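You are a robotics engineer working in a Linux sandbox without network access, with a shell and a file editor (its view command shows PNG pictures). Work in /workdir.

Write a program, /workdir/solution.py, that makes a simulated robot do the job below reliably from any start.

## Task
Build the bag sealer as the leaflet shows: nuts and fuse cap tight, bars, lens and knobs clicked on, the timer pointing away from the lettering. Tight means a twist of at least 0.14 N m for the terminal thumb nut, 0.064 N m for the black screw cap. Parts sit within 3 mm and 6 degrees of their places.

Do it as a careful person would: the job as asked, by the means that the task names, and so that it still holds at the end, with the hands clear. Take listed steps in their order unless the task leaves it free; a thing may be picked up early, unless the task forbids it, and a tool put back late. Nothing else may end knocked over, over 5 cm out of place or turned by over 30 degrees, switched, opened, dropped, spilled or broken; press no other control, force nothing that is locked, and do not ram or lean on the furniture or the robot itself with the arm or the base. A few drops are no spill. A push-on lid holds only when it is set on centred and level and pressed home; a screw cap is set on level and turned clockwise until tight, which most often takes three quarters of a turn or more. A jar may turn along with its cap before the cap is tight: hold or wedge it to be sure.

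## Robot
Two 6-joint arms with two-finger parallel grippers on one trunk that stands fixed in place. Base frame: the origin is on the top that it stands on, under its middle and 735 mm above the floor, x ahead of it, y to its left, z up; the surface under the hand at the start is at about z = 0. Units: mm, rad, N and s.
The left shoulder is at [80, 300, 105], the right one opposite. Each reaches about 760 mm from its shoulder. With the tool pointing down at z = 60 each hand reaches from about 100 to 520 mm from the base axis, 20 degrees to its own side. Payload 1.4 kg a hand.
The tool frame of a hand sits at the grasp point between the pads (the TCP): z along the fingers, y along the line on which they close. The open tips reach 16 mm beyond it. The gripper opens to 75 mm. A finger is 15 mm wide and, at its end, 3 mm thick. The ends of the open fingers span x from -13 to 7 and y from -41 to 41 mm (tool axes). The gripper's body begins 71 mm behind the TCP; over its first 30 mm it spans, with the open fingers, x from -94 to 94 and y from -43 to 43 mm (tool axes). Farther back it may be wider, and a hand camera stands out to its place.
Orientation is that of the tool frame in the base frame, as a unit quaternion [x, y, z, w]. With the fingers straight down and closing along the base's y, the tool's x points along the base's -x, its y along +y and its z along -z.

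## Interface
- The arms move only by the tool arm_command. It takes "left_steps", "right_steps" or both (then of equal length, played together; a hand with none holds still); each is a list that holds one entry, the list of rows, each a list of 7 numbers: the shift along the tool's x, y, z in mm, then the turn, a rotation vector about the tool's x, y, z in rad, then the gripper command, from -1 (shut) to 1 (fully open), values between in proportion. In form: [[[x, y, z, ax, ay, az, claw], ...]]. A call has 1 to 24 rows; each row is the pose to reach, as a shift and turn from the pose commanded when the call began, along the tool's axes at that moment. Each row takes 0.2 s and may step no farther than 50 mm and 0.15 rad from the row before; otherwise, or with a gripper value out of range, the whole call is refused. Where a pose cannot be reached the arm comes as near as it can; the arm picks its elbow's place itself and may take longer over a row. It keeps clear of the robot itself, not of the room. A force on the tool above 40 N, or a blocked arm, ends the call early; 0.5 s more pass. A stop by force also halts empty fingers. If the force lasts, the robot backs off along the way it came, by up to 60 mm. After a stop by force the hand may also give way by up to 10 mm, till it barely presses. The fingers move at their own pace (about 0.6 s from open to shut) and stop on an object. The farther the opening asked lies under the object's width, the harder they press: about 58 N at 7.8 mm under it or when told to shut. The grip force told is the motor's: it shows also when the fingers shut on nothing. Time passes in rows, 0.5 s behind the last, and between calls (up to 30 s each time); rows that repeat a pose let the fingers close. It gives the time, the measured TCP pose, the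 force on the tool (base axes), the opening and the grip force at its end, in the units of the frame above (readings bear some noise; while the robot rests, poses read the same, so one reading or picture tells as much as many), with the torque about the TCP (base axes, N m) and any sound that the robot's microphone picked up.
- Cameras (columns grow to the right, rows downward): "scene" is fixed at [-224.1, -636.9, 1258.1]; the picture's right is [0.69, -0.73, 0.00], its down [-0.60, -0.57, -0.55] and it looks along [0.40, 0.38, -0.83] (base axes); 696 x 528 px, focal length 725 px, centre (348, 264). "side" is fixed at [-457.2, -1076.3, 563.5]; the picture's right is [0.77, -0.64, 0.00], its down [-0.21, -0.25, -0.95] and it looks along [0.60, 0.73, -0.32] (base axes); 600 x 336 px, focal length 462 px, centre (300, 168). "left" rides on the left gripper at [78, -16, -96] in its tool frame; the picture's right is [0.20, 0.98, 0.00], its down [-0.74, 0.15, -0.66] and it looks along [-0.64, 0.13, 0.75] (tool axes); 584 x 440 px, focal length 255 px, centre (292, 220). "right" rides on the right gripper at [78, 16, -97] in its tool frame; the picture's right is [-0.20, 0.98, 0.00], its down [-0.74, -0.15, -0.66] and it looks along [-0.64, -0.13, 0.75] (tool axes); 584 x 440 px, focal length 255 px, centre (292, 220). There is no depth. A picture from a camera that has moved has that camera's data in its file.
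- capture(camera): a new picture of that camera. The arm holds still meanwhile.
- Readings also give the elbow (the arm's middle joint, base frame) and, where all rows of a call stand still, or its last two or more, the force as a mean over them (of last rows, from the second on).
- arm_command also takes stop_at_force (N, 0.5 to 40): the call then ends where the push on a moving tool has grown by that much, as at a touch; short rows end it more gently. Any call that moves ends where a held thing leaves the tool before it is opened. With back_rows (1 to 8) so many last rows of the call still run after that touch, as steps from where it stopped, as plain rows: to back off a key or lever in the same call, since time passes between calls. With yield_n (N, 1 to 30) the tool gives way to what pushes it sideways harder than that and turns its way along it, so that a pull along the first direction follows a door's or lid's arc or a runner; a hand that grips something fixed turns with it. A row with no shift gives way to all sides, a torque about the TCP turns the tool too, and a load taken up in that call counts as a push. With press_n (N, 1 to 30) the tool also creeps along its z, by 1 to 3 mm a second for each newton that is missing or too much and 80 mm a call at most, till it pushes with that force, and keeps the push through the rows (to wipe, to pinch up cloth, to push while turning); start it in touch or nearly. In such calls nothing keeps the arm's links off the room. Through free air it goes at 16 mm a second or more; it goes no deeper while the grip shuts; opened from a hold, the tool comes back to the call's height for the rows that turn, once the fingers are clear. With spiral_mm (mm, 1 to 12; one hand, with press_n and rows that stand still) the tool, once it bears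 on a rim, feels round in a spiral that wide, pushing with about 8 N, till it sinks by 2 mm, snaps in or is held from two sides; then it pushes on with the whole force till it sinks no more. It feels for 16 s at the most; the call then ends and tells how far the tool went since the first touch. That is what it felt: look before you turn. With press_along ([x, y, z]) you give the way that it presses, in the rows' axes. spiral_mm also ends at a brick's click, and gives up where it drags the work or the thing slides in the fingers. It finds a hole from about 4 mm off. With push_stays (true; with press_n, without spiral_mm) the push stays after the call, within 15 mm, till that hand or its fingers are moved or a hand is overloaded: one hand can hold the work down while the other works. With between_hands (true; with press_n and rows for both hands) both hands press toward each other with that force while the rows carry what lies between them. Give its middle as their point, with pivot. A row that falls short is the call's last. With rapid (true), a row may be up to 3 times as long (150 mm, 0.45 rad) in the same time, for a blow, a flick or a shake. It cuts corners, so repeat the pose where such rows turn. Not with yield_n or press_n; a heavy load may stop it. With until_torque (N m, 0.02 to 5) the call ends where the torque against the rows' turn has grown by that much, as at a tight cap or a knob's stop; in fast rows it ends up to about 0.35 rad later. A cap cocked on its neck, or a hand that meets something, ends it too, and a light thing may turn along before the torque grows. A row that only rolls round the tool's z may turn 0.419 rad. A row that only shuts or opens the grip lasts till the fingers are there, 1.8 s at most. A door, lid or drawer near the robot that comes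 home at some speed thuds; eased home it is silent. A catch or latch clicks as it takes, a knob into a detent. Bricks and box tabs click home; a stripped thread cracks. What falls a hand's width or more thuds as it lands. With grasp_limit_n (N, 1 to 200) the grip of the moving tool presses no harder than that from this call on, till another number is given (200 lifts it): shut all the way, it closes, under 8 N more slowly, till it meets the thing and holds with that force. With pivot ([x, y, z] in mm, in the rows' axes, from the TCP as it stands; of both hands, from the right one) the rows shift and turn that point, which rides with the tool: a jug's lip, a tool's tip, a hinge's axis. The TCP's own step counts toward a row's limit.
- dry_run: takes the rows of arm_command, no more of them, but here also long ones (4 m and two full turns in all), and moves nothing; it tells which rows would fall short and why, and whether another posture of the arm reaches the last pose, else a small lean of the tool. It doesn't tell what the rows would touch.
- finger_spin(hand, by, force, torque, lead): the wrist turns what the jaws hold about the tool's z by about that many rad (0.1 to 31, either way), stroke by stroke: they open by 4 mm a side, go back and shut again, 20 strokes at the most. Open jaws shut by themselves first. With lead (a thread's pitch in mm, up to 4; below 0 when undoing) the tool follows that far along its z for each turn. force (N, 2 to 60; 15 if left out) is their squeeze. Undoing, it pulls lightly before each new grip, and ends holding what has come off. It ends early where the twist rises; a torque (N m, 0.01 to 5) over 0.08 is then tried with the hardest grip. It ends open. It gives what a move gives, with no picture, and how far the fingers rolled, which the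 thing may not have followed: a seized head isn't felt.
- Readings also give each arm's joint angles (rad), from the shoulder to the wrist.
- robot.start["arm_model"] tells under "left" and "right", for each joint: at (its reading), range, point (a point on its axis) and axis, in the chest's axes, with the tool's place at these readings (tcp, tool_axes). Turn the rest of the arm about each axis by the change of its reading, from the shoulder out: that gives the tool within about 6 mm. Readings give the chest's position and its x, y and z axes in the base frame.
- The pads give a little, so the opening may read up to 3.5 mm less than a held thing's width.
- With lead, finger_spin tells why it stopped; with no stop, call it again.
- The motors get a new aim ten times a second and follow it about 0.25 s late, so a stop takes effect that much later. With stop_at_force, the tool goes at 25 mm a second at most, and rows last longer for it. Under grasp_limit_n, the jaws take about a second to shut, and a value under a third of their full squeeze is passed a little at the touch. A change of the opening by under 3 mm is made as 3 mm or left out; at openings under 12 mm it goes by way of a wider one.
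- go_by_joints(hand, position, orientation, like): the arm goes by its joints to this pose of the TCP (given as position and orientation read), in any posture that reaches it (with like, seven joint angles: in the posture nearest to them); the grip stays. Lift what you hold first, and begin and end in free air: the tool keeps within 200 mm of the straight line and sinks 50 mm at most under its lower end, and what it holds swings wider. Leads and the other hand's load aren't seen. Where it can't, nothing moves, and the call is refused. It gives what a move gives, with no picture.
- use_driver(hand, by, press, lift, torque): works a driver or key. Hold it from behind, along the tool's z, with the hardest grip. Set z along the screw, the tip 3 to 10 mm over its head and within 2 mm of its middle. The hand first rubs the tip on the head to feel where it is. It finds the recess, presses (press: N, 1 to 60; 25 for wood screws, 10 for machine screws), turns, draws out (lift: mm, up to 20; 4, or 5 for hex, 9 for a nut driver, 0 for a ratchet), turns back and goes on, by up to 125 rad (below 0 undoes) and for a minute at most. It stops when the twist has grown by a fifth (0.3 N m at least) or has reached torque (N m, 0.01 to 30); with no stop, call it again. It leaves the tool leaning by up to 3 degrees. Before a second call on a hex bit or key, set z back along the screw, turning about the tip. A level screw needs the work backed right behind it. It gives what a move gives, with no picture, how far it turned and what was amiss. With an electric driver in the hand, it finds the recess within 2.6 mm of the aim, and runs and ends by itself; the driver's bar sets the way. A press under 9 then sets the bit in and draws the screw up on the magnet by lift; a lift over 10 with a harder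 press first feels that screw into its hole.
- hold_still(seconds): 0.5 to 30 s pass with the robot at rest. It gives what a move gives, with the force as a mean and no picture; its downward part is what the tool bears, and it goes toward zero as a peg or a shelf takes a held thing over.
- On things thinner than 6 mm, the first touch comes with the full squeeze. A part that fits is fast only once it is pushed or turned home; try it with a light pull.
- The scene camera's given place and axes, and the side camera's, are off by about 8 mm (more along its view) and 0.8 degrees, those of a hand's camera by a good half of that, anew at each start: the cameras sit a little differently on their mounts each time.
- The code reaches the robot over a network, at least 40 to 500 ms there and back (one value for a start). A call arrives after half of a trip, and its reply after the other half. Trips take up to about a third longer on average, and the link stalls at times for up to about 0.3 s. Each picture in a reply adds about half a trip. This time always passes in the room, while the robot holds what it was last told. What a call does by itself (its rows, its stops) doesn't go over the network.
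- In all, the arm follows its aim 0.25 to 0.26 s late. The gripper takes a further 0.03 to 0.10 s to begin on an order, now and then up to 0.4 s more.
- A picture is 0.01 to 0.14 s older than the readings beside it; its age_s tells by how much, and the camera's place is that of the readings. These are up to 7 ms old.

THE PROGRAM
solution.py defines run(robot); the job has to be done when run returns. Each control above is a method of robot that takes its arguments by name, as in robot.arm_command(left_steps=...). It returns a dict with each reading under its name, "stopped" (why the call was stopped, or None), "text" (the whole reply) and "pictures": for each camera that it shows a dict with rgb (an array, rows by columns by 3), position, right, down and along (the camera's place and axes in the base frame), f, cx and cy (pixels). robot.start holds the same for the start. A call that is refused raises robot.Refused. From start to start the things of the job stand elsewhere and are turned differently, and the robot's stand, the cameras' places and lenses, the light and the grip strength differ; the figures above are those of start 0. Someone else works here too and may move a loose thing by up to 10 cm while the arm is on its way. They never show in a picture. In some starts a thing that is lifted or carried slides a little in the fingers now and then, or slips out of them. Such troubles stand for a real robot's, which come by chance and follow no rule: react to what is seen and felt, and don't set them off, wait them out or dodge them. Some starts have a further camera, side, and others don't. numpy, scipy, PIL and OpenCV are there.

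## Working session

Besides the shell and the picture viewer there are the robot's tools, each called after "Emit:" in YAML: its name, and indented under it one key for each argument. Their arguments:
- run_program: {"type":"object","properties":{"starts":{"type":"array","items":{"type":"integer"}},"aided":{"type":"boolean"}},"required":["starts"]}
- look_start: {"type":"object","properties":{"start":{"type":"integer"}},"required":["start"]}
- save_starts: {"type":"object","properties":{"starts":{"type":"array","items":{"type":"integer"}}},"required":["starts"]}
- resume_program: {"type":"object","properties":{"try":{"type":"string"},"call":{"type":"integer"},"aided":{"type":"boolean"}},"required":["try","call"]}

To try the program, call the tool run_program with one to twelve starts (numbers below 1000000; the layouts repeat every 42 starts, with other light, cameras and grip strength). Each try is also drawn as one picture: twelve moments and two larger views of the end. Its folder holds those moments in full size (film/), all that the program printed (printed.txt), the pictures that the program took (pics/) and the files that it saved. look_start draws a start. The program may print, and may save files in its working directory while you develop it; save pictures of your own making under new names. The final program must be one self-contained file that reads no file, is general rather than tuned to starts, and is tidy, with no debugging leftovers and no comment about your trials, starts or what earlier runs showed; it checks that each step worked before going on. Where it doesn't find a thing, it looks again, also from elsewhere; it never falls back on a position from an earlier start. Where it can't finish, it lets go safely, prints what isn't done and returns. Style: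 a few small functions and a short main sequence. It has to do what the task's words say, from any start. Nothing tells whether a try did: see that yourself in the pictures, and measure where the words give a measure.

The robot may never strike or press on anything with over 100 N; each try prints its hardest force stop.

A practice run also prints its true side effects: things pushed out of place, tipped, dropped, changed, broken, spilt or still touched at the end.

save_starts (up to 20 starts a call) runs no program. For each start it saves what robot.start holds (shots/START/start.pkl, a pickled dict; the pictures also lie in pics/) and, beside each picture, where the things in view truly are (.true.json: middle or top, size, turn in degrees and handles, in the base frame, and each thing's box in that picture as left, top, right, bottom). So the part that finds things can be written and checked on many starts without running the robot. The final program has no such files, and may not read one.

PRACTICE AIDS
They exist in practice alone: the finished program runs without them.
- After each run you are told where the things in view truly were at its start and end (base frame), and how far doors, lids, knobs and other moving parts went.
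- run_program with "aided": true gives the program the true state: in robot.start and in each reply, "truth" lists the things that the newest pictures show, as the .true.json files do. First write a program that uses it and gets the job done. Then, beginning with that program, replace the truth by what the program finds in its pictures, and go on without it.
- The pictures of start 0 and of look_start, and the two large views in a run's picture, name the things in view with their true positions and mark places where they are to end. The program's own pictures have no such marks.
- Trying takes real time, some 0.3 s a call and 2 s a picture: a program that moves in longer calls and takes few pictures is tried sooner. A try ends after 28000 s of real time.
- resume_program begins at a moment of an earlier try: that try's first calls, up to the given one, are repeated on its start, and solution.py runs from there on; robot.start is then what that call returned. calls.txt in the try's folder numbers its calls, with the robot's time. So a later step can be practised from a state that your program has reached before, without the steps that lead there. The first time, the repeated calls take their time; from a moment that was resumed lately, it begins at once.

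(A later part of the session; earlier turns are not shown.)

```bash
cd /workdir && cat src/f_arm.py src/h_cell.py src/x_log.py src/x_truth.py
```

```text
# ---------------------------------------------------------------- one arm

# by how many mrad each motor trails: on its own, and more for each 300 mm at which its joint bears the wrist
FRICTION = np.array([[7.5, -3.85, 2, 8.4, 13, 13], [0, 21.1, 15.2, 34, 0, 0]])
SAG = np.array([[0, 1, -2.5, 0, 0, 0], [0, -3.5, 0, 0, 0, 0]])
STIFFNESS = np.array([80, 80, 80, 10, 10, 10]) * 1000
UP = np.array([0, -1.0, 0, 0, 0, 0])


class Trouble(Exception):
    """A step did not work."""


class Arm:
    """An arm and its camera. Poses are true ones, except for read and aim, which are those of the motors."""

    def __init__(self, robot, side):
        self.robot, self.side, self.sign, self.flaws = robot, side, 1 if side == "left" else -1, FLAW_MEAN
        self.chain = Chain(robot.start["arm_model"][side], np.array(robot.start["chest position"]))
        self.claw, self.extra, self.sounds, self.refused = 1.0, np.zeros((2, 2, 6)), "", []
        self.note(robot.start)
        self.aim = self.read
        self.given = self.mount = inv(self.read) @ camera_pose(robot.start["pictures"][side])
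        self.gain, self.offset = np.ones(3), np.eye(4)
        self.other = self.load = self.grip = self.source = self.hold = self.taken = None

    def note(self, reply):
        side = self.side
        self.q = np.array(reply[side + "_joint angles"])[JOINTS]
        self.read = pose(reply[side + "_position"], Rotation.from_quat(reply[side + "_orientation"]).as_rotvec())
        self.gap, self.reply = reply[side + "_finger_gap"], reply
        self.sounds += str(reply.get("heard", ""))
        heard(self)

    def flaw(self, q):
        return moved(np.eye(4), flaw_slopes(self.chain, q) @ self.flaws)

    @property
    def lag(self):
        return np.linalg.lstsq(self.chain.jacobian(self.q), twist(inv(self.read) @ self.aim), rcond=None)[0]

    @property
    def geared(self):
        """The reading, less the play of the gears toward the side that each motor pulls to."""
        return moved(self.read, -self.chain.jacobian(self.q) @ (PLAY * np.tanh(self.lag / 0.004)))

    @property
    def tool(self):
        return self.offset @ self.geared @ self.flaw(self.q)

    @property
    def held(self):
        return self.tool @ self.hold

    @property
    def holds(self):
        return abs(self.gap - self.grip.width + 1) < 2.8

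    @property
    def clicked(self):
        return max(self.sounds.rfind("snap"), self.sounds.rfind("click")) > self.sounds.rfind("pop")

    def solve(self, poses, rounds=2):
        """The joint readings that truly bring the tool to these poses, and the room that the joints have left."""
        q, room = self.chain.solve(poses)
        for _ in range(rounds):
            q, room = self.chain.solve(inv(self.offset) @ poses @ inv(self.flaw(q)))
        return q, room

    def joints(self, tool):
        return self.solve(tool)[0][0]

    def forward(self, q):
        return self.offset @ self.chain.forward(q) @ self.flaw(q)

    def lead(self, q, way):
        """How far ahead the motors must aim for the joints to move this way against their friction."""
        _, axes, points = self.chain.links(q)
        lever = abs((np.cross(Z, points[..., 4:5, :] - points) * axes).sum(-1)) / 300
        return (way * np.maximum(FRICTION[0] + FRICTION[1] * lever, 7.5) + abs(way) * (SAG[0] + SAG[1] * lever)) / 1000

    def send(self, aims, **options):
        """Plays the aims as rows."""
        for first in range(0, len(aims), 24):
            rows = [[*map(float, twist(inv(self.aim) @ aim)), self.claw] for aim in aims[first:first + 24]]
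            self.note(self.robot.arm_command(**{self.side + "_steps": [rows]}, **options))
            self.aim = aims[first:first + 24][-1]
            if self.reply["stopped"] or "out of reach" in self.reply["text"]:
                short, self.aim, why = twist(inv(self.read) @ self.aim), self.read, self.reply["stopped"]
                self.anchor()
                if why or norm(short[:3]) > 25 or norm(short[3:]) > 0.2:
                    raise Trouble(f"the {self.side} arm was stopped: {why or 'out of reach'}")
            elif "leant" in self.reply["text"]:
                raise Trouble(f"the {self.side} arm touched something")

    def reaches(self, route, tool, gap):
        """Asks the robot whether the hand can come down from a route to a pose, with the lead that this takes, without meeting it."""
        route, q = np.array([self.q, *route]), self.joints(tool)
        marks = np.cumsum([0, *norm(np.diff(route, axis=0), axis=1)])
        path = np.transpose([np.interp(np.linspace(0, marks[-1], 15)[1:], marks, angles) for angles in route.T])
        path = np.vstack([path, q, q + 1.2 * self.lead(q, np.tanh((q - route[-1]) / 0.01))])
        steps = np.array([twist(inv(self.aim) @ T) for T in self.chain.forward(path)])
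        for last, step in itertools.pairwise(steps[:, 3:]):
            step[:] = min(step, step - 2 * np.pi * unit(step), key=lambda same: norm(same - last))
        rows = [[*map(float, step), min(1.0, 2 * gap / 75 - 1)] for step in steps]
        text = self.robot.dry_run(**{self.side + "_steps": [rows]})["text"]
        short = "15 (" in text or "16 (" in text
        self.refused += [tool] * short
        log('    dry',short,text[:150])
        return not short

    def play(self, path, **options):
        """Aims at these joint angles in turn, with rows put in between where a step is too long for one."""
        rows = [self.chain.solve(self.aim)[0][0]]
        for goal in path:
            step = twist(inv(self.chain.forward(rows[-1])) @ self.chain.forward(goal))
            rows += list(np.linspace(rows[-1], goal, int(max(norm(step[:3]) / 40, norm(step[3:]) / 0.145)) + 2)[1:])
        self.send(self.chain.forward(np.array(rows[1:])), **options)

    def follow(self, path, pace=30.0):
        """Goes through the joint angles of a path, easing in and out, at pace mm a row at most."""
        for goal in path:
            start = self.chain.solve(self.aim)[0][0]
            between = self.chain.forward(np.linspace(start, goal, 21))
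            steps = np.array([twist(inv(a) @ b) for a, b in zip(between, between[1:])])
            rows = int(25 * max(norm(steps[:, :3], axis=1).max() / pace, norm(steps[:, 3:], axis=1).max() / 0.14)) + 1
            share = np.arange(1, rows + 1) / rows
            share -= 0.22 * np.sin(2 * np.pi * share) / (2 * np.pi)
            self.play(start + np.outer(share, goal - start))

    def trace(self, path):
        """Runs through joint angles that lie close together, leading each joint past its friction."""
        self.play(path + self.lead(path, np.tanh(np.gradient(path, axis=0) / 0.003)))

    def open(self, gap):
        self.claw = min(1.0, 2 * gap / 75 - 1)
        self.send([self.aim])

    def shut(self, force):
        self.claw = -1.0
        self.send([self.aim], grasp_limit_n=force)

    def raised(self, tool, height):
        """The joint angles that lift a pose: straight up where the arm can, curving away from its foot if that is near, else by the shoulder."""
        outward = (tool[:3, 3] - self.chain.points[0]) * [1, 1, 0]
        away = np.clip(5 - norm(outward) / 30, 0, 1) * height * min(height / 80, 0.5) * unit(outward)
        q, room = self.solve(np.array([pose(height * Z + away) @ tool, tool]))
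        return q[0] if room[0] > 0.06 else q[1] + UP * height / max(norm(outward), 150)

    def creep(self, goal, pace=5.0):
        """Goes a short way to these joint angles, leading each joint past its friction."""
        change = goal - self.chain.solve(self.geared)[0][0]
        change *= abs(change) > 0.002
        rows = int(max(norm(self.chain.jacobian(self.q)[:3] @ change) / pace, abs(change).max() / 0.05)) + 1
        start = self.chain.solve(self.read)[0][0]
        ramp = start + np.outer(np.r_[1:rows + 1, rows] / rows, change)
        self.play(np.vstack([ramp + self.lead(ramp, np.sign(change)), start + change]))
        crept(self,start,change)

    def strain(self, force, torque=(0, 0, 0)):
        """How far beyond their places the motors must aim for the fingertips to exert a force and a torque."""
        force, torque = np.array([force, torque]) @ self.tool[:3, :3]
        return self.chain.jacobian(self.q).T @ np.r_[force, torque + np.cross(8 * Z, force)] / STIFFNESS

    def bear(self, strains):
        self.play(self.chain.solve(self.read)[0] + strains)

    def press(self, force):
        strain = self.strain(force)
        self.bear(np.array([(self.lag + strain) / 2, strain, strain, strain]))

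    def relax(self):
        for share in (0.5, 0, 0):
            self.bear(np.array([share * self.lag] * 2))

    def anchor(self):
        """Makes sure that the motors aim where they are thought to, which a stop or a press leaves in doubt."""
        with contextlib.suppress(self.robot.Refused):
            self.note(self.robot.go_by_joints(hand=self.side, position=self.aim[:3, 3].tolist(),
                                              orientation=Rotation.from_matrix(self.aim[:3, :3]).as_quat().tolist()))

    def settle(self, goal, points, tolerance, frame=np.eye(4)):
        """Brings points that ride with the tool to where they are at the goal: roughly, then with the wrist across the frame's z."""
        self.extra[0] = 0
        for _ in range(10):
            tool, J = self.tool, self.chain.jacobian(self.q)
            miss, error = (place(goal, points) - place(tool, points)) @ frame[:3, :3], twist(inv(tool) @ goal)
            across = norm(miss[:, :2], axis=1).max()
            if across > 3.5 or abs(miss[:, 2]).max() > 2.2 or norm(error[3:]) > 0.035:
                change = np.linalg.lstsq(J, error, rcond=None)[0]
                self.nudge(change * (abs(change) > 0.003))
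            elif across > tolerance:
                moves = (J[:3, 3:].T[:, None] + np.cross(J[3:, 3:].T[:, None], points)) @ tool[:3, :3].T @ frame[:3, :2]
                change = np.linalg.lstsq(np.vstack([moves.reshape(3, -1).T, np.diag([10, 10, 20])]),
                                         np.r_[miss[:, :2].ravel(), 0, 0, 0], rcond=None)[0]
                self.nudge(np.r_[0, 0, 0, change * (abs(change) > 0.0008)])
            else:
                log('    settled',_,'%.1f'%across,miss[:,2])
                return
        log('    UNSETTLED','%.1f'%across,miss[:,2],'extra',(self.extra*1000).reshape(4,6).round().astype(int).tolist())
        self.anchor()

    def nudge(self, change):
        """Turns the joints a little: by leading them past their friction, or for the least steps by a short kick."""
        J, before, way, lag = self.chain.jacobian(self.q), self.geared, np.sign(change), self.lag
        small = abs(change) < 0.006
        kind = small.astype(int), (change > 0).astype(int), range(6)
        lead = self.lead(self.q, way) * (1 + small) + way * self.extra[kind]
        rest = np.where((change == 0) & (abs(lag) < 0.005), lag, change)
        self.bear(np.array([rest + lead + 1.5 * small * change, *[rest + ~small * lead] * 2, rest, rest]))
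        short = way * (change - np.linalg.lstsq(J, twist(inv(before) @ self.geared), rcond=None)[0])
        nudged(self,change,short*way,lag,lead,self.extra[kind])
        self.extra[kind] = np.minimum(self.extra[kind] + np.clip(np.where(small, 1.2, 0.5) * short, -0.004, 0.004), 0.025)

    def look(self):
        picture = self.robot.capture(camera=self.side)["pictures"][self.side]
        view = View(picture, self.gain, self.tool @ self.mount, [(fingers(self.gap, 0.7), inv(self.mount))])
        view.arm, view.read, view.slopes = self, self.geared, flaw_slopes(self.chain, self.q)
        return view


def camera_pose(picture):
    axes = np.transpose([picture[name] for name in ("right", "down", "along")])
    return pose(picture["position"], Rotation.from_matrix(axes).as_rotvec())


# ---------------------------------------------------------------- the work cell

SURVEY = [(0, 340, 175, 9, 0), (0, 430, 150, 13, 0), (25, 430, 150, 13, 0), (40, 340, 175, 9, 0), (15, 340, 175, 9, 0),
          (35, 230, 175, 5, 0), (30, 180, 165, 3, 100), (-10, 230, 175, 5, 0), (-30, 180, 165, 3, -100), (-55, 230, 175, 5, 0),
          (-70, 330, 175, 9, 0), (-45, 340, 175, 9, 0), (-30, 430, 150, 13, 0), (-15, 340, 175, 9, 0)]


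def true_mount(given, views):
    """Where a camera sits on its hand, by how the open fingers show in its views."""
    shape, cov = fingers(75), doubt((2.5, 2.9, 6), 0.4, given)
    starts = [given @ at(*shift) @ inv(given) for shift in itertools.product((-4, 0, 4), (-4, 0, 4), (-8, 0, 8))]
    T = max((fit(shape, T, cov, views) for T in starts), key=lambda found: found.support).T
    for _ in range(2):
        T = fit(shape, T, cov / 16, views).T
    return inv(T) @ given


class Cell:
    """The two arms and all that is known to be on the table."""

    def __init__(self, robot):
        self.arms = [Arm(robot, side) for side in ("left", "right")]
        self.arms[0].other, self.arms[1].other = self.arms[::-1]
        self.body, self.rest = Thing("body", body_shape()), Thing("rest", REST)
        self.parts = parts(self.body)
        self.lever = self.parts[-1].base
        self.trays = [Thing("tray", tray_shape(colour), outline=tray_outline(colour)) for colour in (BLUE, GREY)]
        self.obstacles = [Thing("mast", Shape([rod(55, 0, 110, BLACK, at(30, -20))]), np.eye(4))]
        self.views, self.surveys, self.known = [], 0, False

    def things(self, *but):
        return [thing for thing in (self.body, *self.trays, self.rest, *self.parts) if thing.T is not None and thing not in but]

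    def scenery(self, *but):
        return [(thing.shape, thing.T) for thing in self.things(*but)]

    def ground(self, *but):
        return Ground(self.things(*but) + self.obstacles)

    def level(self, points):
        """The height of the table, the tray or the body's deck under each point."""
        within = lambda thing, *half: (abs(place(inv(thing.T), points)[..., :2]) < half).all(-1)
        return np.maximum(DECK * within(self.body, 175, 55), 6 * (within(self.trays[0], 103, 118) | within(self.trays[1], 103, 118)))

    def hover(self, part, T):
        """How high the lowest spot of a part in this pose is over that level."""
        points = place(T, part.points)
        return points[:, 2].min() - self.level(points[points[:, 2] < points[:, 2].min() + 1].mean(0))

    def survey(self):
        """Looks over the table with each hand, each time from other places, and finds each camera's colour cast and place."""
        ground, shift, self.views = self.ground(), [8 * np.sin(2 * self.surveys), 0, 0, 0, 0], []
        self.surveys += 1
        for arm in self.arms:
            arm.anchor()
            self.travel(arm, posture(arm, *PARKED))
            arm.open(75)
        for arm in self.arms:
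            views = []
            for stop in SURVEY:
                choices = posture(arm, *np.add(stop, shift)) + np.outer(np.arange(0, 0.6, 0.05), UP)
                self.travel(arm, choices[np.argmax(ground.leeway(arm, choices, 20) > 0)])
                views.append(arm.look())
            self.travel(arm, posture(arm, *PARKED))
            gain = TABLE / np.median([tone for view in views for tone in table_tone(view.rgb)], 0)
            arm.gain = arm.gain * gain
            for view in views:
                view.rgb *= gain
                view.T, view.near = arm.given, []
            if arm.mount is arm.given:
                arm.mount = true_mount(arm.given, views[::4])
            for view in views:
                view.near = [(fingers(75, 0.7), inv(arm.mount))]
            self.views += views
        self.place_views()

    def place_views(self):
        for view in self.views:
            view.tool = moved(view.read, view.slopes @ view.arm.flaws)
            view.T = view.tool @ view.arm.mount

    def calibrate(self, marks, blurs):
        """Finds the flaws of both arms together with the places of some large things."""
        cov = block_diag(*[np.diag(FLAW_SIZE ** 2)] * 2, *[doubt((15, 15, 0.01), (0.001, 0.001, 4))] * len(marks))
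        slots = np.split(np.eye(len(cov)), np.cumsum([len(FLAW_SIZE)] * 2 + [6] * len(marks))[:-1])
        for blur in blurs:
            sights = []
            for view, (mark, slot) in itertools.product(self.views, zip(marks, slots[2:])):
                if view.pixels(place(mark.T, mark.outline.points))[1].mean() > 0.2:
                    frame = inv(mark.T) @ view.tool
                    H = slot - adjoint(frame) @ view.slopes @ slots[self.arms.index(view.arm)]
                    sights.append(Sight(view, mark.outline, mark.T, [(m.outline, m.T) for m in marks if m is not mark], H, doubt(0.5, 0.2, frame)))
            found = align(sights, cov, 400, blur, sum((FLAW_MEAN - arm.flaws) @ slot for arm, slot in zip(self.arms, slots)))
            for arm, slot in zip(self.arms, slots):
                arm.flaws = arm.flaws + slot @ found.step
            for mark, slot in zip(marks, slots[2:]):
                mark.T = moved(mark.T, slot @ found.step)
            self.place_views()
        log('calibrated', found.support)

    def route(self, arm, goal):
        """A way to these joint angles, with the elbow opened and the shoulder raised as far as the arm and the things on the table ask."""
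        ground, ends = self.ground(), np.array([arm.chain.solve(arm.aim)[0][0], goal])
        detours = [np.maximum(ends - [0, 0, bend, 0, 0, 0], np.minimum(ends, 0.15)) for bend in (0, 0.25, 0.5)]
        detour = detours[np.argmin([crowding(arm, np.linspace(*way, 20)).max() + k for k, way in enumerate(detours)])]
        for margin, lifts in itertools.product((16, 6), sorted(itertools.product((0, 0.1, 0.2, 0.35, 0.5, 0.7), repeat=2), key=sum)):
            corners = np.vstack([ends[0], detour, ends[1]]) + np.outer(np.repeat(lifts, 2), UP)
            if ground.leeway(arm, np.vstack([np.linspace(*corners[k:k + 2], n) for k, n in enumerate((4, 40, 4))]), margin).min() > 0:
                return [q for last, q in itertools.pairwise([ends[0], *corners, goal]) if (q != last).any()]
        raise Trouble(f"the {arm.side} arm has no free way")

    def travel(self, arm, goal):
        arm.offset = np.eye(4)
        arm.follow(self.route(arm, goal), 30 if arm.load else 45)
        arm.anchor()

    def make_way(self, arm, tool):
        """Parks the other hand out of this one's way to a pose."""
        aside, parked = (posture(arm.other, *spot) for spot in (ASIDE, PARKED))
        choices = [aside] if abs(tool[1, 3] - arm.other.chain.points[0, 1]) < 170 else [aside, parked]
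        if abs(choices - arm.other.q).max(1).min() > 0.1:
            self.travel(arm.other, choices[-1])

    def approach(self, arm, tool, least):
        """Goes to where the hand is safely above a pose, and gives that height."""
        self.make_way(arm, tool)
        ground = self.ground()
        height = next((h for h in range(least, 140, 10) if ground.leeway(arm, arm.raised(tool, h), 10) > 4), 140)
        self.travel(arm, arm.raised(tool, height))
        return height

    def locate(self, arm):
        """Takes a picture and corrects the hand's pose by how the body shows in it."""
        view, body, tool = arm.look(), self.body, arm.tool
        others = self.scenery(body) + ([(arm.load.shape, arm.held)] if arm.load else [])
        fits = []
        for size in itertools.takewhile(lambda _: not fits or fits[0].support < 0.6, (1.5, 5)):
            fits.append(fit(body.shape, body.T, doubt(size, size / 3, inv(body.T) @ tool), [view], others, count=1500))
        found = fits[-1] if fits[-1].support > fits[0].support + 0.02 else fits[0]
        if found.support < 0.35:
            snap(view,[(body.shape,body.T)],'lost')
            raise Trouble("the body is not where it was")
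        log('    locate',*('%.2f'%f.support for f in fits), twist(inv(tool) @ body.T @ inv(found.T) @ tool)*DEG)
        arm.offset = body.T @ inv(found.T) @ arm.offset
        view.T = arm.tool @ arm.mount
        return view

    def measure(self, arm, view):
        """Finds how the part sits in the fingers. The farther it seems to have slid in them, the better that has to show."""
        part, tool, pads = arm.load, arm.tool, pose(place(arm.taken, arm.grip.contact))
        if not arm.holds:
            raise Trouble(f"the {part.name} is not well in the fingers")

        def refit(hold, mm=1, degrees=2, across=1.0):
            cov = doubt((mm, 0.2 * across, mm if mm > 1 else part.sharp), (across, degrees, 0.7 * across), inv(hold) @ pads)
            found = fit(part.shape, tool @ hold, cov, [view], self.scenery())
            return found.support, inv(tool) @ found.T

        (best, hold), taken = refit(arm.taken), arm.taken
        log('    measure %.2f'%best, twist(inv(pads)@hold@inv(taken)@pads)*DEG)
        for swing, mm, degrees in [(0, 4, 10)] + [(swing, 1, 2) for swing in (-5, 5, -10, 10) if not part.round]:
            support, slid = refit(refit(pads @ turn(Y, swing) @ inv(pads) @ taken, mm, degrees, 0.1)[1])
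            slide = twist(inv(pads) @ slid @ inv(taken) @ pads)
            support -= 0.04 + 0.012 * norm(slide[:3]) + 0.2 * norm(slide[3:])
            if support > best:
                log('    SLID %.2f'%support, slide*DEG)
                best, hold, arm.taken = support, slid, slid
        arm.hold = inv(tool) @ pointed(part, tool @ hold, [view], 25)
        snap(view,[(part.shape,arm.held),(self.body.shape,self.body.T)],'m_'+part.name)
import pickle,time,re,traceback
LOG=open('log.txt','w')
np.set_printoptions(suppress=True,linewidth=200,precision=1)
def log(*a): print(*a,file=LOG,flush=True)
DEG=np.r_[1,1,1,57.3,57.3,57.3]
SNAPS=[0]
def snap(view,items,name):
    SNAPS[0]+=1
    pickle.dump(dict(rgb=cv2.imencode('.jpg',np.clip(view.rgb,0,255).astype(np.uint8)[...,::-1],[1,95])[1],T=view.T,items=[([k for k,s in SHAPES.items() if s is sh] or ['body'])[0:1]+[T] for sh,T in items],gap=view.arm.gap,mount=view.arm.mount),open('s%03d_%s.pkl'%(SNAPS[0],name),'wb'))
def sound(arm):
    return ' | '.join(l for l in arm.reply['text'].split('\n') if l and not re.match(r'(t:|stops so far|left_|right_|chest|(left|right) joints allow)',l))
def heard(arm):
    if sound(arm) and arm.reply['t']>0: log('      >>',sound(arm)[:200],[k for k in arm.reply if not re.match(r'(t$|left|right|chest|stopped|text|pictures|truth)',k)])
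def state(arm,seat,tag):
    D=inv(seat)@arm.held
    log(tag,D[:3,3],'tilt %.1f'%angle(D[:3,2],Z),'' if len(arm.load.symmetries)>2 else 'yaw %.1f'%np.degrees(np.arctan2(D[1,0],D[0,0])),'F',np.array(arm.reply[arm.side+'_wrist_force'])@seat[:3,:3],'gap',arm.gap)
def truth_log(cell,arm,part): pass
CREEP=open('creep.txt','w')
def crept(arm,start,change):
    print(arm.side,arm.load.name if arm.load else '-',*('%.4f'%v for v in np.r_[start,change,arm.chain.solve(arm.read)[0][0]-start-change,arm.lead(start+change,np.ones(6))]),file=CREEP,flush=True)
def dev_cap(cell):
    if max(a.reply['t'] for a in cell.arms)>4200 or max(p.tries for p in cell.parts)>9: raise Trouble('DEV CAP')
NUDGE=open('nudge.txt','w')
def nudged(arm,change,left,lag,lead,extra):
    print(arm.side,arm.load.name if arm.load else '-','%.1f'%arm.reply['t'],*('%.1f'%(v*1000) for v in np.r_[arm.q,change,change-left,lag,lead,extra,arm.lead(arm.q,np.ones(6)),arm.lead(arm.q,-np.ones(6))]),file=NUDGE,flush=True)
NAMES={'insulator':'white insulator bar','strip':'heating strip','nut':'terminal thumb nut','cover':'brown non-stick cover','bar':'clamp bar','spring':'return spring','fuse':'fuse','timer':'white timer knob','lens':'orange lamp lens','cap':'black screw cap','lever':'sealer arm','pin':'red hinge pin','knob':'black push knob'}
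def guess(part,t,sign=1):
    C=at(*t['centre'])@turn(Z,t['yaw'])
    R=turn(X,90) if part.name=='pin' else turn(X,sign*t['tilt'])
    return C@R@pose(-part.middle)
TRUTH={}
def watch(robot):
    cap=robot.capture
    def take(T):
        for t in T: TRUTH[(t['name'],round(t['centre'][0]/8),round(t['centre'][1]/8))]=t
    robot.truth=[]; take(robot.start.get('truth',[]))
    def capture(**k):
        r=cap(**k); take(r.get('truth',[])); robot.truth=r.get('truth',[]); return r
    robot.capture=capture
def from_truth(cell):
    get=lambda n:[t for t in TRUTH.values() if t['name']==n]; flat=lambda t:at(*t['centre'][:2])@turn(Z,t['yaw'])
    find_furniture(cell); seen={}; SH=cell.body.T@inv(flat(get('sealer body')[0])); SH=at(*(cell.body.T-flat(get('sealer body')[0]))[:3,3])
    for p in cell.parts:
        k=seen[p.name]=seen.get(p.name,-1)+1; t=get(NAMES[p.name])[k]; best=None
        G=[guess(p,t)]
        if t['tilt']>2 or p.name=='pin':
            C=at(*t['centre']); G=[C@turn(Z,y)@turn(X,90 if p.name=='pin' else t['tilt'])@pose(-p.middle) for y in (np.arange(0,360,30) if p.round else t['yaw']+np.array([0,180]))]
        for T in G:
            T=SH@T
            V=sorted([v for v in cell.views if v.pixels(T[:3,3])[1] and v.cast(cell.scenery(),place(T,p.middle[None]))[0][0]>-1],key=lambda v:norm(v.T[:3,3]-T[:3,3]))[:5]
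            F=fit(p.shape,T,doubt(3,12 if len(G)>2 else 1,pose(p.middle)),V,cell.scenery(),slack=(.5,.15),count=200)
            if best is None or F.support>best.support: best=F
        p.T=best.T; p.steady=t['tilt']<2; p.T=laid_flat(cell,p,p.T) if p.steady and p.name!='fuse' else p.T
        if p.name=='lever': cell.rest.T=p.T
        if p.name=='cap': settle_down(cell,p,facing(cell.views,p.T@pose(p.middle),cell.scenery(p),6))
        log(p.name,'%.2f'%best.support,place(p.T,p.middle),t['centre'],'tilt %.0f'%angle(p.T[:3,2],Z),t['tilt'])
def true_of(robot,part,B):
    L=[t for t in robot.truth if t['name']==NAMES[part.name]]; b=[t for t in robot.truth if t['name']=='sealer body']
    B0=B
    if b: B=at(*b[0]['centre'][:2])@turn(Z,b[0]['yaw'])
    want=place(B@inv(B0)@part.goal,part.middle)
    if not L: return None
    t=min(L,key=lambda t:norm(t['centre']-want)); return (t['centre']-want)@B[:3,:3],t['tilt'],(t['yaw']-np.degrees(np.arctan2(B[1,0],B[0,0]))+180)%360-180
def truth_log(cell,arm,part):
    arm.robot.capture(camera=arm.side); LAST[0]=r=true_of(arm.robot,part,cell.body.T); log('  TRUE',part.name,r)
LAST=[None]
def dev_report(cell):
    T=list(TRUTH.values()); TRUTH.clear()
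    pickle.dump(dict(views=[(cv2.imencode('.jpg',np.clip(v.rgb*.8,0,255).astype(np.uint8)[...,::-1],[1,96,cv2.IMWRITE_JPEG_SAMPLING_FACTOR,cv2.IMWRITE_JPEG_SAMPLING_FACTOR_444])[1],v.T,v.arm.mount,v.arm.side) for v in cell.views],
        body=cell.body.T,trays=[t.T for t in cell.trays],leaflet=cell.obstacles[-1].T,rest=cell.rest.T,parts=[(p.done,p.T) for p in cell.parts],truth=T,
        arms=[(a.flaws,a.mount) for a in cell.arms]),open('survey%d.pkl'%cell.surveys,'wb'))
    for p in cell.parts:
        L=[t for t in T if t['name']==NAMES[p.name]]
        if p.done or not L: continue
        if p.T is None: log('RES',p.name,'NOT FOUND',[t['centre'] for t in L]); continue
        m=place(p.T,p.middle); t=min(L,key=lambda t:norm(t['centre']-m)); log('RES',p.name,m,m-t['centre'],'tilt %.0f/%d'%(angle(p.T[:3,2],Z),t['tilt']),p.steady)
```

```bash
cd /workdir && cat tmp/ed.py; cat src/d_models.py; cat src/i_find.py
```

```text
def sub(f,a,b,n=1):
    f='/workdir/src/'+f+'.py'; s=open(f).read(); assert a in s,(f,a); open(f,'w').write(s.replace(a,b,n))
def cut(f,a,b,new):
    """replace from marker a up to (not including) marker b"""
    f='/workdir/src/'+f+'.py'; s=open(f).read(); i=s.index(a); j=s.index(b,i+1) if b else len(s); open(f,'w').write(s[:i]+new+s[j:])


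# ---------------------------------------------------------------- the gripper and the things of the job

def fingers(gap, grow=0.0):
    """Two wedges, from sections: z, back x, offset of the pad, thickness."""
    sections = [(15.8 + grow, -4.5, 0, 2.6), (10.5, -9.7, 0, 3.9), (-8.5, -25.4, 0.65, 5.9), (-53, -68, 4.9, 20.1), (-61.5, -76, 5.15, 20.2)]
    shape = Shape([Solid([(x, side * (gap / 2 + y), z) for z, back, pad, thick in sections[k:k + 2]
                          for x, y in ((6 + grow, pad - grow), (6 + grow, pad + thick + grow),
                                       (back - grow, 0.77 * pad - grow), (back - grow, pad + 0.7 * thick + grow))], BLACK)
                   for side in (-1, 1) for k in range(4)])
    z = shape.points[shape.ends, 2]
    shape.crease &= (abs(z[:, 0] - z[:, 1]) > 1) | (z.max(1) < -61)
    return shape


DECK = 62.0
SEAL, HINGE = at(68, 12, DECK), at(-150, 12, DECK + 30)
SPRING_PEG, HOLDER, LAMP, DIAL = at(-48, 12, DECK), at(-40, -37, DECK), at(12, -40, DECK), at(-98, -33, DECK)
SOCKET = at(-65, -80)


def body_shape():
    """The sealer's body: x runs from the hinge to the seal, and the lettering faces -y."""
    solids = [box((-175, 175), (-54.85, 54.85), (3.1, DECK), TEAL, 4.1),
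              lathe([(4.7, 0), (4.7, 14.2), (3.6, 17.7)], STEEL, SPRING_PEG),
              rod(10.9, 0, 5.2, BLACK, HOLDER), rod(7, 5.2, 19.2, BLACK, HOLDER),
              lathe([(4.4, 0), (4.4, 6), (3, 8.8)], CREAM, LAMP),
              rod(6, 0, 1.8, STEEL, DIAL), lathe([(2.85, 1.8), (2.85, 10.2), (2, 12.6)], STEEL, DIAL, 12)]
    for k in range(8):
        half = 1.0 if k else 1.6
        solids.append(box((16.1, 20.8), (-half, half), (0, 0.3), WHITE, frame=DIAL @ turn(Z, 90 - k * 270 / 7)))
    cheek = [(13.7 * np.cos(a), 13.7 * np.sin(a)) for a in np.linspace(0, np.pi, 11)] + [(-13.7, -30), (13.7, -30)]
    saddle = [(0, -30), (0, -17.1), (9.8, -7.1), (16.9, -7.1), (16.9, -30)]
    for half in (np.eye(4), turn(Z, 180)):
        seal, hinge = SEAL @ half, HINGE @ half
        solids += [box((-50, 50), (16.1, 26.5), (0, 1.4), STEEL, frame=seal),
                   box((65.55, 68.45), (-10.3, 10.3), (0, 6.4), STEEL, frame=seal),
                   rod(6.9, 0, 15.7, BRASS, seal @ at(82)), rod(2.3, 15.7, 32.2, BRASS, seal @ at(82)),
                   Solid(place(hinge, [(x, y, z) for x, z in cheek for y in (13.75, 19.55)]), TEAL),
                   Solid(place(hinge, [(x, y, z) for x, z in saddle for y in (-13.6, 13.6)]), TEAL)]
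        for side in (-1, 1):
            solids += [box((55.8, 65.55), (7.75 * side, 10.3 * side), (0, 6.4), STEEL, frame=seal),
                       lathe([(2.05, 1.4), (2.05, 9.3), (1.2, 11.2)], STEEL, seal @ at(36 * side, 18.8), 12)]
    return Shape(solids)


def tray_outline(colour):
    """Only the outline of a tray, since its rim shows several lines close together."""
    shape = Shape([box((-105, 105), (-120, 120), (0, 10.3), colour, 1.2)])
    shape.crease[:] = False
    return shape


def tray_shape(colour):
    solids = [box((-104, 104), (-119, 119), (1, 6), colour)]
    for k in (-1, 1):
        solids += [box((-105, 105), (116 * k, 120 * k), (0, 10.3), colour), box((101 * k, 105 * k), (-120, 120), (0, 10.3), colour)]
    if colour == BLUE:
        solids += [box((x - 3, x + 3), (17, 47), (6, 15), BLUE) for x in (-50, 50)]
        solids += [rod(radius, 6, top, BLUE, at(x, -75)) for x, radius, top in ((-60, 1.7, 11), (0, 1.7, 11), (60, 4, 18))]
    else:
        solids += [box((50, 70), (y - 2, y + 2), (6, 15), GREY) for y in (-9, 16)] + [rod(8, 6, 14, GREY, SOCKET)]
    return Shape(solids)


def hole(radius, z, colour, frame=np.eye(4)):
    """The mouth of a hole, as a flat spot on a face."""
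    return lathe([(radius, z - 0.15), (radius, z + 0.15)], colour, frame, 14)


LEAFLET = Shape([box((0, 1.5), (-212, 212), (1, 300), WHITE, frame=turn(Y, 27.5))])
REST = Shape([box((15, 215), (-25, 25), (-26, -7), TAN)])
SIDES, ACROSS = (-1, 1), turn(X, 90)
SHAPES = {name: Shape(solids) for name, solids in {
    "insulator": [box((-64.9, 64.9), (-6.9, 6.9), (0.2, 15.9), WHITE)],
    "strip": [box((-75, 75), (-3.05, 3.05), (0.5, 1.1), STEEL), *(rod(7.7, 0.2, 3.6, COPPER, at(82 * k)) for k in SIDES),
              *(hole(3.65, 3.6, STEEL, at(82 * k)) for k in SIDES)],
    "nut": [rod(6, 0, 4.5, BRASS), rod(10.35, 4.5, 14, BRASS), hole(3.5, 14, BRASS)],
    "cover": [box((-54.1, 54.1), (-9.55, 9.55), (0.7, 19.6), TAN),
              *(box((-54.1, 54.1), (9.55 * k, 15.2 * k), (0.3, 0.9), TAN) for k in SIDES)],
    "bar": [box((-50, 50), (-7.8, 7.8), (0, 8), STEEL), box((-12.7, 12.7), (-4.7, 4.7), (6.5, 30), BLACK, 1.5),
            *(hole(3, z, STEEL, at(36 * k)) for k in SIDES for z in (0, 8))],
    "spring": [rod(8.4, 0.5, 40.5, STEEL)],
    "fuse": [rod(2.9, 0, 6, STEEL), rod(2.85, 6, 26, CREAM), rod(2.9, 26, 32, STEEL)],
    "timer": [lathe([(13.85, 0), (13.85, 16.4), (12.45, 18)], CREAM), hole(4, 0, CREAM)],
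    "lens": [lathe([(7.75, 0), (7.75, 10), (7.3, 12.5), (5.4, 15), (2, 16.4)], ORANGE), hole(5, 0, ORANGE)],
    "cap": [lathe([(11.55, 0.1), (11.55, 26.2), (10.75, 29.8)], BLACK)],
    "lever": [box((5, 289.8), (-12.7, 12.7), (-5.9, 10.5), TEAL, 1.2), rod(12.1, -12.6, 12.6, TEAL, ACROSS),
              box((-39, -9), (-12.65, 12.65), (-2.2, 16.5), STEEL, 1.2),
              lathe([(4.8, 10.5), (4.8, 19.6), (4, 22.5)], STEEL, at(262), 12)],
    "pin": [rod(8.7, 0, 17.9, RED), lathe([(2.7, 0), (2.7, -43.5), (1.4, -45.9)], STEEL, sides=12)],
    "knob": [rod(9, 0, 17, BLACK), lathe([(14, 17), (19.45, 21.3), (19.45, 29.8), (17.05, 34)], BLACK)]}.items()}


# ---------------------------------------------------------------- finding things

# the order of the search, and the height at which each part shows best from above; 0: by its glitter, not its colour
SEEK_AT = {"lever": 30, "insulator": 13, "strip": 13, "cover": 13, "bar": 13, "knob": 30, "pin": 13, "timer": 13,
           "cap": 13, "nut": 13, "lens": 13, "spring": 0, "fuse": 7}
CELL = 2
GRID = np.dstack(np.mgrid[40:680:CELL, -600:640:CELL]).astype(np.float32)
FLOOR = np.dstack([GRID, 0 * GRID[..., 0]])


def grown(mask, cells):
    return cv2.dilate(mask.astype(np.uint8), np.ones((2 * cells + 1,) * 2, np.uint8)) > 0


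def mosaic(views, heights, things):
    """The table from above: the mean colour in which the views show each cell at its height."""
    points = FLOOR + np.multiply.outer(heights, Z)
    total, weights = np.zeros(points.shape, np.float32), np.zeros(points.shape[:2], np.float32)
    for view in views:
        uv, shown = view.pixels(points)
        hidden = np.zeros(shown[2::4, 2::4].shape, bool)
        hidden[shown[2::4, 2::4]] = view.cast(things, points[2::4, 2::4][shown[2::4, 2::4]])[0] < 0
        distance = norm(points - view.T[:3, 3], axis=2)
        weight = (shown & (distance < 520) & ~grown(hidden, 1).repeat(4, 0).repeat(4, 1)) * (300 / distance) ** 3
        total += weight[..., None] * view.colours(uv)
        weights += weight
    return np.where(weights[..., None] > 0, total / (weights[..., None] + 1e-9), TABLE).astype(np.float32)


def stencil(shape, T):
    """The colours of a shape from above, round the origin; -1 beside it."""
    reach = (abs(place(T, shape.points)[:, :2]).max(0) / CELL).astype(int) + 5
    cells = np.dstack([*np.mgrid[-reach[0]:reach[0] + 1, -reach[1]:reach[1] + 1] * CELL, np.zeros(2 * reach + 1)])
    solid = shape.cast(place(inv(T), 1e4 * Z), place(inv(T), cells.reshape(-1, 3)))[1]
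    return np.where(solid >= 0, shape.colours[solid], -1).reshape(cells.shape[:2])


def matches(shape, turns, evidence, count):
    """The places at which the evidence of each colour best fits the shape from above, each with the turns that suit it."""
    scores = []
    for T in turns:
        colours = stencil(shape, T)
        ring = grown(colours >= 0, 4) & ~grown(colours >= 0, 1)
        masks = [(colour, colours == colour) for colour in set(colours.flat) - {-1} if (colours == colour).sum() > 8]
        scores.append(np.mean([cv2.filter2D(evidence(colour), -1, mask / mask.sum() - 1.5 * ring / ring.sum()) for colour, mask in masks], 0))
    scores, cells = np.reshape(scores, (len(turns), -1)), GRID.reshape(-1, 2)
    for _ in range(count):
        distance = norm(cells - cells[scores.max(0).argmax()], axis=1)
        near, spots = scores[:, distance < 11], cells[distance < 11]
        best = near.max(1)
        yield best.max(), [at(*spots[near[k].argmax()]) @ turns[k] for k in np.argsort(-best) if best[k] >= 0.7 * best.max() or k == 0]
        scores[:, distance < 20] = -1


def find_block(cell, thing, colour, length, width, height):
    """Puts a large thing where a rectangle of its colour shows, facing as it did."""
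    evidence = likeness(mosaic(cell.views, height, [] if thing is cell.body else [(cell.body.shape, cell.body.T)]), colour)
    block = Shape([box((-length / 2, length / 2), (-width / 2, width / 2), (0, 1), colour)])
    score, (T, *_) = next(matches(block, turn(Z, np.arange(-180, 0, 3)), lambda _: evidence, 1))
    log(thing.name,'%.2f'%score,T[:2,3],'%.0f'%np.degrees(np.arctan2(T[1,0],T[0,0])))
    if score < 0.15:
        raise Trouble(f"the {thing.name} is not to be seen")
    thing.T = T if thing.T is None or T[:3, 0] @ thing.T[:3, 0] > 0 else T @ turn(Z, 180)


def find_furniture(cell):
    """Finds the body, the trays and the leaflet, and calibrates the arms on them."""
    body, bare = cell.body, not cell.parts[0].done
    find_block(cell, body, TEAL, 350, 110, DECK)
    if bare:
        turn_right_way(cell, body, doubt(12, 3))
    cell.calibrate([body], (25, 6))
    for tray, colour in zip(cell.trays, (BLUE, GREY)):
        find_block(cell, tray, colour, 210, 240, 8)
    cell.calibrate([body, *cell.trays], (12, 4))
    if bare:
        for tray in cell.trays:
            turn_right_way(cell, tray, doubt(0.5, 0.1))
    scenery = cell.scenery(*cell.parts)
    evidence = likeness(mosaic(cell.views, 2, scenery), WHITE) * (GRID[..., 0] > cell.trays[1].T[0, 3] + 60)
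    foot = Shape([box((0, 40), (-212, 212), (0, 1), WHITE)])
    T = next(matches(foot, turn(Z, np.arange(-20, 21, 4)), lambda _: evidence, 1))[1][0]
    found = fit(LEAFLET, T, doubt((12, 15, 0.01), (0.01, 0.5, 3)), facing(cell.views, T, scenery, 14), scenery, (0.5, 0.2), 200)
    log('leaflet %.2f'%found.support,T[:2,3],found.T[:2,3])
    cell.obstacles[1:] = [Thing("leaflet", LEAFLET, found.T)]


def turn_right_way(cell, thing, cov):
    views = facing(cell.views, at(0, 0, 110) @ thing.T, [], 6)
    fits = [fit(thing.shape, thing.T @ turn(Z, half), cov, views, slack=(0.5, 0.2) if cov[0, 0] < 1 else (5, 2), count=1500) for half in (0, 180)]
    log('  way',thing.name,['%.3f'%f.support for f in fits])
    if fits[1].support > fits[0].support:
        thing.T = thing.T @ turn(Z, 180)


def facing(views, T, things, count):
    """The nearest views that show a place."""
    point = T[:3, 3] + 6 * Z
    views = [view for view in views if view.pixels(point)[1] and view.cast(things, point[None])[0][0] > -8]
    return sorted(views, key=lambda view: norm(view.T[:3, 3] - point))[:count]


def sparkle(view):
    """A view that shows how much fine detail there is at each pixel."""
    blue, view = np.log(view.rgb[..., 2:].repeat(3, 2) + 15), copy.copy(view)
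    view.rgb = cv2.GaussianBlur(abs(blue - cv2.GaussianBlur(blue, (0, 0), 2)), (0, 0), 2)
    return view


def still_there(cell, part, views):
    """Whether the views show a part about where it was last seen. A small one that has given trouble may lie there in any way."""
    if part.T is not None and part.tries and part.round:
        others = [at(0, 0, -cell.hover(part, T)) @ T for T in at(*place(part.T, part.middle)[:2]) @ lying(part)]
        part.T = best_pose(cell, part, [part.T, *others], views).T
    views = [] if part.T is None else facing(views, part.T @ pose(part.middle), cell.scenery(part), 6)
    found = views and fit(part.shape, part.T, doubt(2, 3, pose(part.middle)), views, cell.scenery(part), (0.4, 0.15), 300)
    if found: log('    still',part.name,'%.2f'%found.support)
    part.T = found.T if found and found.support > part.sure else None
    return part.T is not None


def clues(cell, views):
    """A function that maps how well a colour shows at a height over the furniture; at height 0, how much glitter there is."""
    level, leaflet = cell.level(FLOOR), cell.obstacles[-1]
    beyond, aside = np.moveaxis(place(inv(leaflet.T), FLOOR), 2, 0)[:2]
    out = (beyond > -12) & (abs(aside) < 235) | (GRID[..., 0] < 114) & (abs(abs(GRID[..., 1]) - 300) < 108)
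    backdrops = {WOOD: level != 6, TEAL: level > 6, **{colour: Ground([tray]).heights(GRID, 12) > 0 for colour, tray in zip((BLUE, GREY), cell.trays)}}

    @functools.cache
    def layer(height):
        screens = [(thing.shape, thing.T) for thing in (cell.body, cell.lever, leaflet) if thing.T is not None]
        return mosaic(views if height else [sparkle(view) for view in views], np.maximum(level - 6, 0) + (height or 20), screens)

    @functools.cache
    def evidence(height, colour):
        if not height:
            return ~out * np.minimum(layer(0)[..., 0] / 0.15, 1) * (layer(0)[..., 0] < 1)
        plain = [where * likeness(layer(height), tone) for tone, where in backdrops.items()]
        red, tray = np.minimum(layer(height)[..., 0], 255), backdrops[GREY]
        plain[-1] *= (red > 85) & (red < 1.1 * cv2.medianBlur(np.uint8(np.where(tray, red, np.median(red[tray]))), 31))
        return ~out * (1 - np.max(plain, 0)) / (1 + (mismatch(layer(height), colour) / 2.5) ** 2)

    return evidence


def guesses(cell, part, evidence):
    """Two rounds of rough poses for a part, a few for each spot: at its seat or on free ground, and among the other things."""
    ground, level, height = cell.ground(), cell.level(FLOOR), SEEK_AT[part.name]
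    free = Ground([cell.body]).heights(GRID, 4) <= np.maximum(level + 1, DECK - 5)
    free = free & (cell.ground(cell.body, *cell.trays).heights(GRID, 4) == 0)
    if height < 10:
        free = free * np.where(ground.heights(GRID, 12) > level + 2, 0.35, 1)
    twins = Ground([thing for thing in cell.things() if thing.name == part.name]).heights(GRID, 4) > 0
    least = np.ones((1, 1) if part.name in ("strip", "fuse", "spring") else (3, 3))
    patches = functools.cache(lambda colour: cv2.morphologyEx(np.float32(evidence(height, colour)), cv2.MORPH_OPEN, least))
    spots = lambda mask: matches(part.outline, lying(part), lambda colour: np.float32(patches(colour) * mask), 9)
    perch = 0 if part.handled else part.perches[0]
    laid = lambda T: at(0, 0, perch - cell.hover(part, T)) @ T
    seated = [[part.goal @ at(0, 0, z) for z in (0, part.stop, part.depth)]] if part.handled and part.base.T is not None else []
    yield itertools.chain(seated, ([laid(T) for T in poses[:26]] for _, poses in spots(free)))
    yield ([U for T in poses[:13] for U in (laid(T), ground.drop(part, T))] for _, poses in spots(~twins))


def buried(part, T, ground):
    """The share of a part that a pose away from its seat puts inside other things."""
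    points = place(T, part.points)
    seated = part.handled and part.base.T is not None and norm((T - part.goal)[:3, 3]) < part.depth + 3
    return 0.0 if seated else (points[:, 2] < ground.heights(points, 0) - 4).mean()


def search(cell, part, views, evidence):
    """Gives a part the best pose that the first fruitful round of guesses leads to."""
    best, ground = -np.inf, cell.ground()
    for rounds in guesses(cell, part, evidence):
        for poses in rounds:
            found = best_pose(cell, part, poses, views)
            found.support -= buried(part, found.T, ground)
            merit = found.support - 0.1 * sum(norm(spot - place(found.T, part.middle)) < 15 for spot in part.missed)
            log('   ',part.name,'%.2f'%merit,len(poses),'%.2f'%found.support,'bur %.2f'%buried(part,found.T,ground),place(found.T,part.middle),'%.0f'%angle(found.T[:3,2],Z))
            if found.support > part.sure and merit > best:
                best, part.T = merit, found.T
            if best > part.sure + 0.15:
                return
        if best > part.sure:
            return


def seek(cell, wanted, views):
    """Finds these parts in the views. Those that don't show are left without a pose."""
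    evidence = clues(cell, views)
    order = lambda part: (part is not cell.lever, not part.tries, list(SEEK_AT).index(part.name))
    for part in sorted([part for part in wanted if not still_there(cell, part, views)], key=order):
        search(cell, part, views, evidence)
        if part is cell.lever and cell.rest.T is None:
            cell.rest.T = part.T
    for part in wanted:
        if part.T is not None:
            settle_down(cell, part, facing(views, part.T @ pose(part.middle), cell.scenery(part), 6) or views[:1])


def lying(part):
    """The ways in which a part may lie, about the spot that shows best."""
    tilts = {"nut": (0, 46, 90, 180), "lever": (0, 90, -90, 180), "fuse": (90,)}.get(part.name, part.rests)
    if (part.rolls or part.name == "pin") and not part.handled:
        tilts = tilts[:1]
    spot, step = {"pin": (9 * Z, 15), "bar": (21 * Z, 6), "lever": (139 * X, 6)}.get(part.name, (part.middle, 30 if part.round else 6))
    yaws = lambda tilt: range(0, 360 if tilt % 180 or part.name == "lever" else 1 if part.round else 180, step)
    return [turn(Z, yaw) @ turn(X, tilt) @ pose(-spot) for tilt in tilts for yaw in yaws(tilt)]


def best_pose(cell, part, poses, views):
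    """Of some rough poses, the one that the pictures bear out best."""
    scenery, middle = cell.scenery(part), pose(part.middle)
    views = facing(views, poses[0] @ middle, scenery, 6)
    if not views:
        return Fit(None, 0.0, T=poses[0])
    cov = doubt((2.5, 2.5, 2) if part.round else (8, 2.5, 2.5), (10, 10, 0.01) if part.round else (4, 1.5, 4), middle)

    def judged(T, cov, views, count):
        found = fit(part.shape, T, cov, views, scenery, (0.4, 0.15), count)
        found.support -= 0.03 * (max(-5 - cell.hover(part, found.T), 0) + (abs(angle(found.T[:3, 2], Z) - part.rests[0]) > 20))
        return found

    fits = sorted((judged(T, cov, views[:4], 80 if part.round else 200) for T in poses), key=lambda found: -found.support)
    return max((judged(found.T, cov / 2, views, 300) for found in fits[:3]), key=lambda found: found.support)


def settle_down(cell, part, views):
    """Tells which way a part points, and lays it exactly on what is under it unless it leans."""
    turn_round(part, views)
    T, centre = laid_flat(cell, part, part.T), place(part.T, part.middle)
    free, flat = (fit(part.shape, U, doubt(*size, inv(U) @ pose(centre)), views, cell.scenery(part), (1.0, 0.3), 300)
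                  for U, size in ((part.T, (1, 1)), (T, ((4, 4, 0.01), (0.01, 0.01, 1)))))
    lean, shift = angle(T[2, :3], part.T[2, :3]), norm(place(T, part.middle) - centre)
    favour = 0.2 if lean < 3 else {"pin": 0.02, "spring": 0.15}.get(part.name, 0.07)
    part.steady = shift < 6 and lean < 24 and flat.support > free.support - favour
    log('      down',part.name,part.steady,'%.1f %.1f  %.2f %.2f'%(angle(T[2, :3], part.T[2, :3]),norm(T[:3, 3] - part.T[:3, 3]),free.support,flat.support))
    part.T = pointed(part, flat.T if part.steady else free.T, views)


def laid_flat(cell, part, T):
    """The nearest pose in which a part rests on what is under it."""
    side, centre = unit(T[2, :3] * [part.round, 1, 0] + 1e-6 * Y), place(T, part.middle)
    up = T[:3, :3] @ max((np.sin(tilt) * side + np.cos(tilt) * Z for tilt in rad(part.rests)), key=lambda up: up @ T[2, :3])
    T = pose(centre, unit(np.cross(up, Z)) * rad(angle(up, Z))) @ pose(-centre) @ T
    return at(0, 0, min(np.subtract(part.perches, cell.hover(part, T)), key=abs)) @ T


def landed(cell, part, T):
    """Where a part comes to rest that is let go aslant: it tips over its lowest edge."""
    flat, heights = laid_flat(cell, part, T), place(T, part.points)[:, 2]
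    edge = part.points[heights < heights.min() + 0.5].mean(0)
    return laid_flat(cell, part, pose(place(T, edge) - place(flat, edge)) @ flat)


def pointed(part, T, views, span=180):
    """The pose turned so that the timer's pointer lies along the dark line on its top. Other parts have none."""
    if part.name != "timer":
        return T
    turns, scores = T @ turn(Z, np.arange(-span, span)), np.zeros(2 * span)
    points = place(turns, [(x, y, 18) for x in np.arange(-4, 4.1, 0.25) for y in np.arange(3, 11.1)])
    for view in views:
        light = np.log(view.colours(view.pixels(points)[0])[..., 0] + 5).reshape(-1, 33, 9)
        line = np.clip(np.minimum(light[:, :-16], light[:, 16:]) - light[:, 8:-8], 0, None) ** 0.5
        scores += line.mean(2).max(1) * max(0, unit(view.T[:3, 3] - T[:3, 3]) @ T[:3, 2] - 0.2)
    return turns[sum(np.roll(scores, k) for k in range(-3, 4)).argmax()]


def bore(part, T, views):
    """How surely the views show the dark mouth of a bore under a part in about this pose, above or below zero; and the pose."""
    found, score = fit(part.shape, T, doubt(2, 3, pose(part.middle)), views, slack=(0.4, 0.15), count=300), 0
    rings = np.multiply.outer([1, 0.55, 0.3], RIMS[part.name] * turn(Z, np.arange(0, 360, 15))[:, :3, 0])
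    for view, step in zip(views, found.steps):
        light = np.log(view.colours(view.pixels(place(moved(T, step), rings))[0])[..., 0] + 5)
        sight = T[:3, 3] - view.T[:3, 3]
        weight = max(0, unit(sight) @ T[:3, 2] - 0.25) / norm(sight) ** 2
        score += weight * (np.median(light[0]) - np.percentile(light[1:], 30) - 0.25)
    return score, found.T


def turn_round(part, views):
    """Turns the pose of a part with a bore end over end if that shows at the other end. True if it does so."""
    if part.name not in RIMS:
        return False
    (own, _), (other, T) = (bore(part, T, views) for T in (part.T, part.T @ pose(2 * part.middle) @ turn(X, 180)))
    log('      bore',part.name,own*1e6,other*1e6)
    if other > own:
        part.T = T
    return other > own
```

```bash
cd /workdir && grep -h "^end t" runs/036_*/log.txt; grep -h "^== insulator\|^== strip" runs/036_start93/log.txt; for d in runs/036_*; do echo -n "$d "; tail -1 $d/calls.txt | cut -c1-60; ls $d/pics | wc -l; done | paste - - | head -12; ls shots | wc -l; ls shots/3 shots/3/pics; cat tmp/t11.py | head -40
```

```text
end t 2821.1 cpu 322.409198557
end t 2097.4 cpu 322.042215221
end t 2193.5 cpu 247.465328193
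end t 3129.8 cpu 388.728756315
end t 2962.7 cpu 311.871264071
end t 2574.4 cpu 357.067344241
end t 2429.8 cpu 349.742163699
end t 2331.6 cpu 440.310594317
end t 2286.5 cpu 325.98105777
end t 2642.1 cpu 494.667475585
end t 1784.6 cpu 529.350028997
end t 1785.3 cpu 205.55263309
== insulator t 0.0 cpu 1
== strip t 169.7 cpu 86
runs/036_start108 1742 2821.1 s go_by_joints	724
runs/036_start43 1329 2097.4 s go_by_joints	586
runs/036_start46 1278 2193.5 s go_by_joints	488
runs/036_start47 1861 3129.8 s go_by_joints	750
runs/036_start48 1743 2962.7 s go_by_joints	722
runs/036_start50 1676 2574.4 s go_by_joints	712
runs/036_start53 1434 2429.8 s go_by_joints	622
runs/036_start54 1441 2331.6 s go_by_joints	590
runs/036_start55 1351 2286.5 s go_by_joints	520
runs/036_start56 1700 2642.1 s go_by_joints	748
runs/036_start87 1275 1784.6 s go_by_joints	656
runs/036_start93 1135 1785.3 s go_by_joints	488
46
shots/3:
pics
start.pkl

shots/3/pics:
000_left.json
000_left.png
000_left.true.json
000_right.json
000_right.png
000_right.true.json
000_scene.json
000_scene.png
000_scene.true.json
000_side.json
000_side.png
000_side.true.json
from sv import *
import sys
def one(a):
    run,s=a.split(':'); c=survey(run,int(s)); out=[]; t0=time.time()
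    M.log=lambda *a: out.append('%s:%s %s t%g'%(a[1][:4],a[2][0],a[3].replace('take ','').replace(' on ','+').split(' dir')[0],a[9])+('*' if a[5] else '')) if a[0]=='plan' else None
    for p in c.parts:
        p.steady=True
        try: plan(c,p)
        except Trouble as e: out.append('!'+str(e))
        p.done,p.T=True,p.goal
    return '%s %.0fs %s'%(a,time.time()-t0,' '.join(out))
if __name__=='__main__':
    with multiprocessing.Pool(2) as P:
        for r in P.imap(one,sys.argv[1:]): print(r,flush=True)
```

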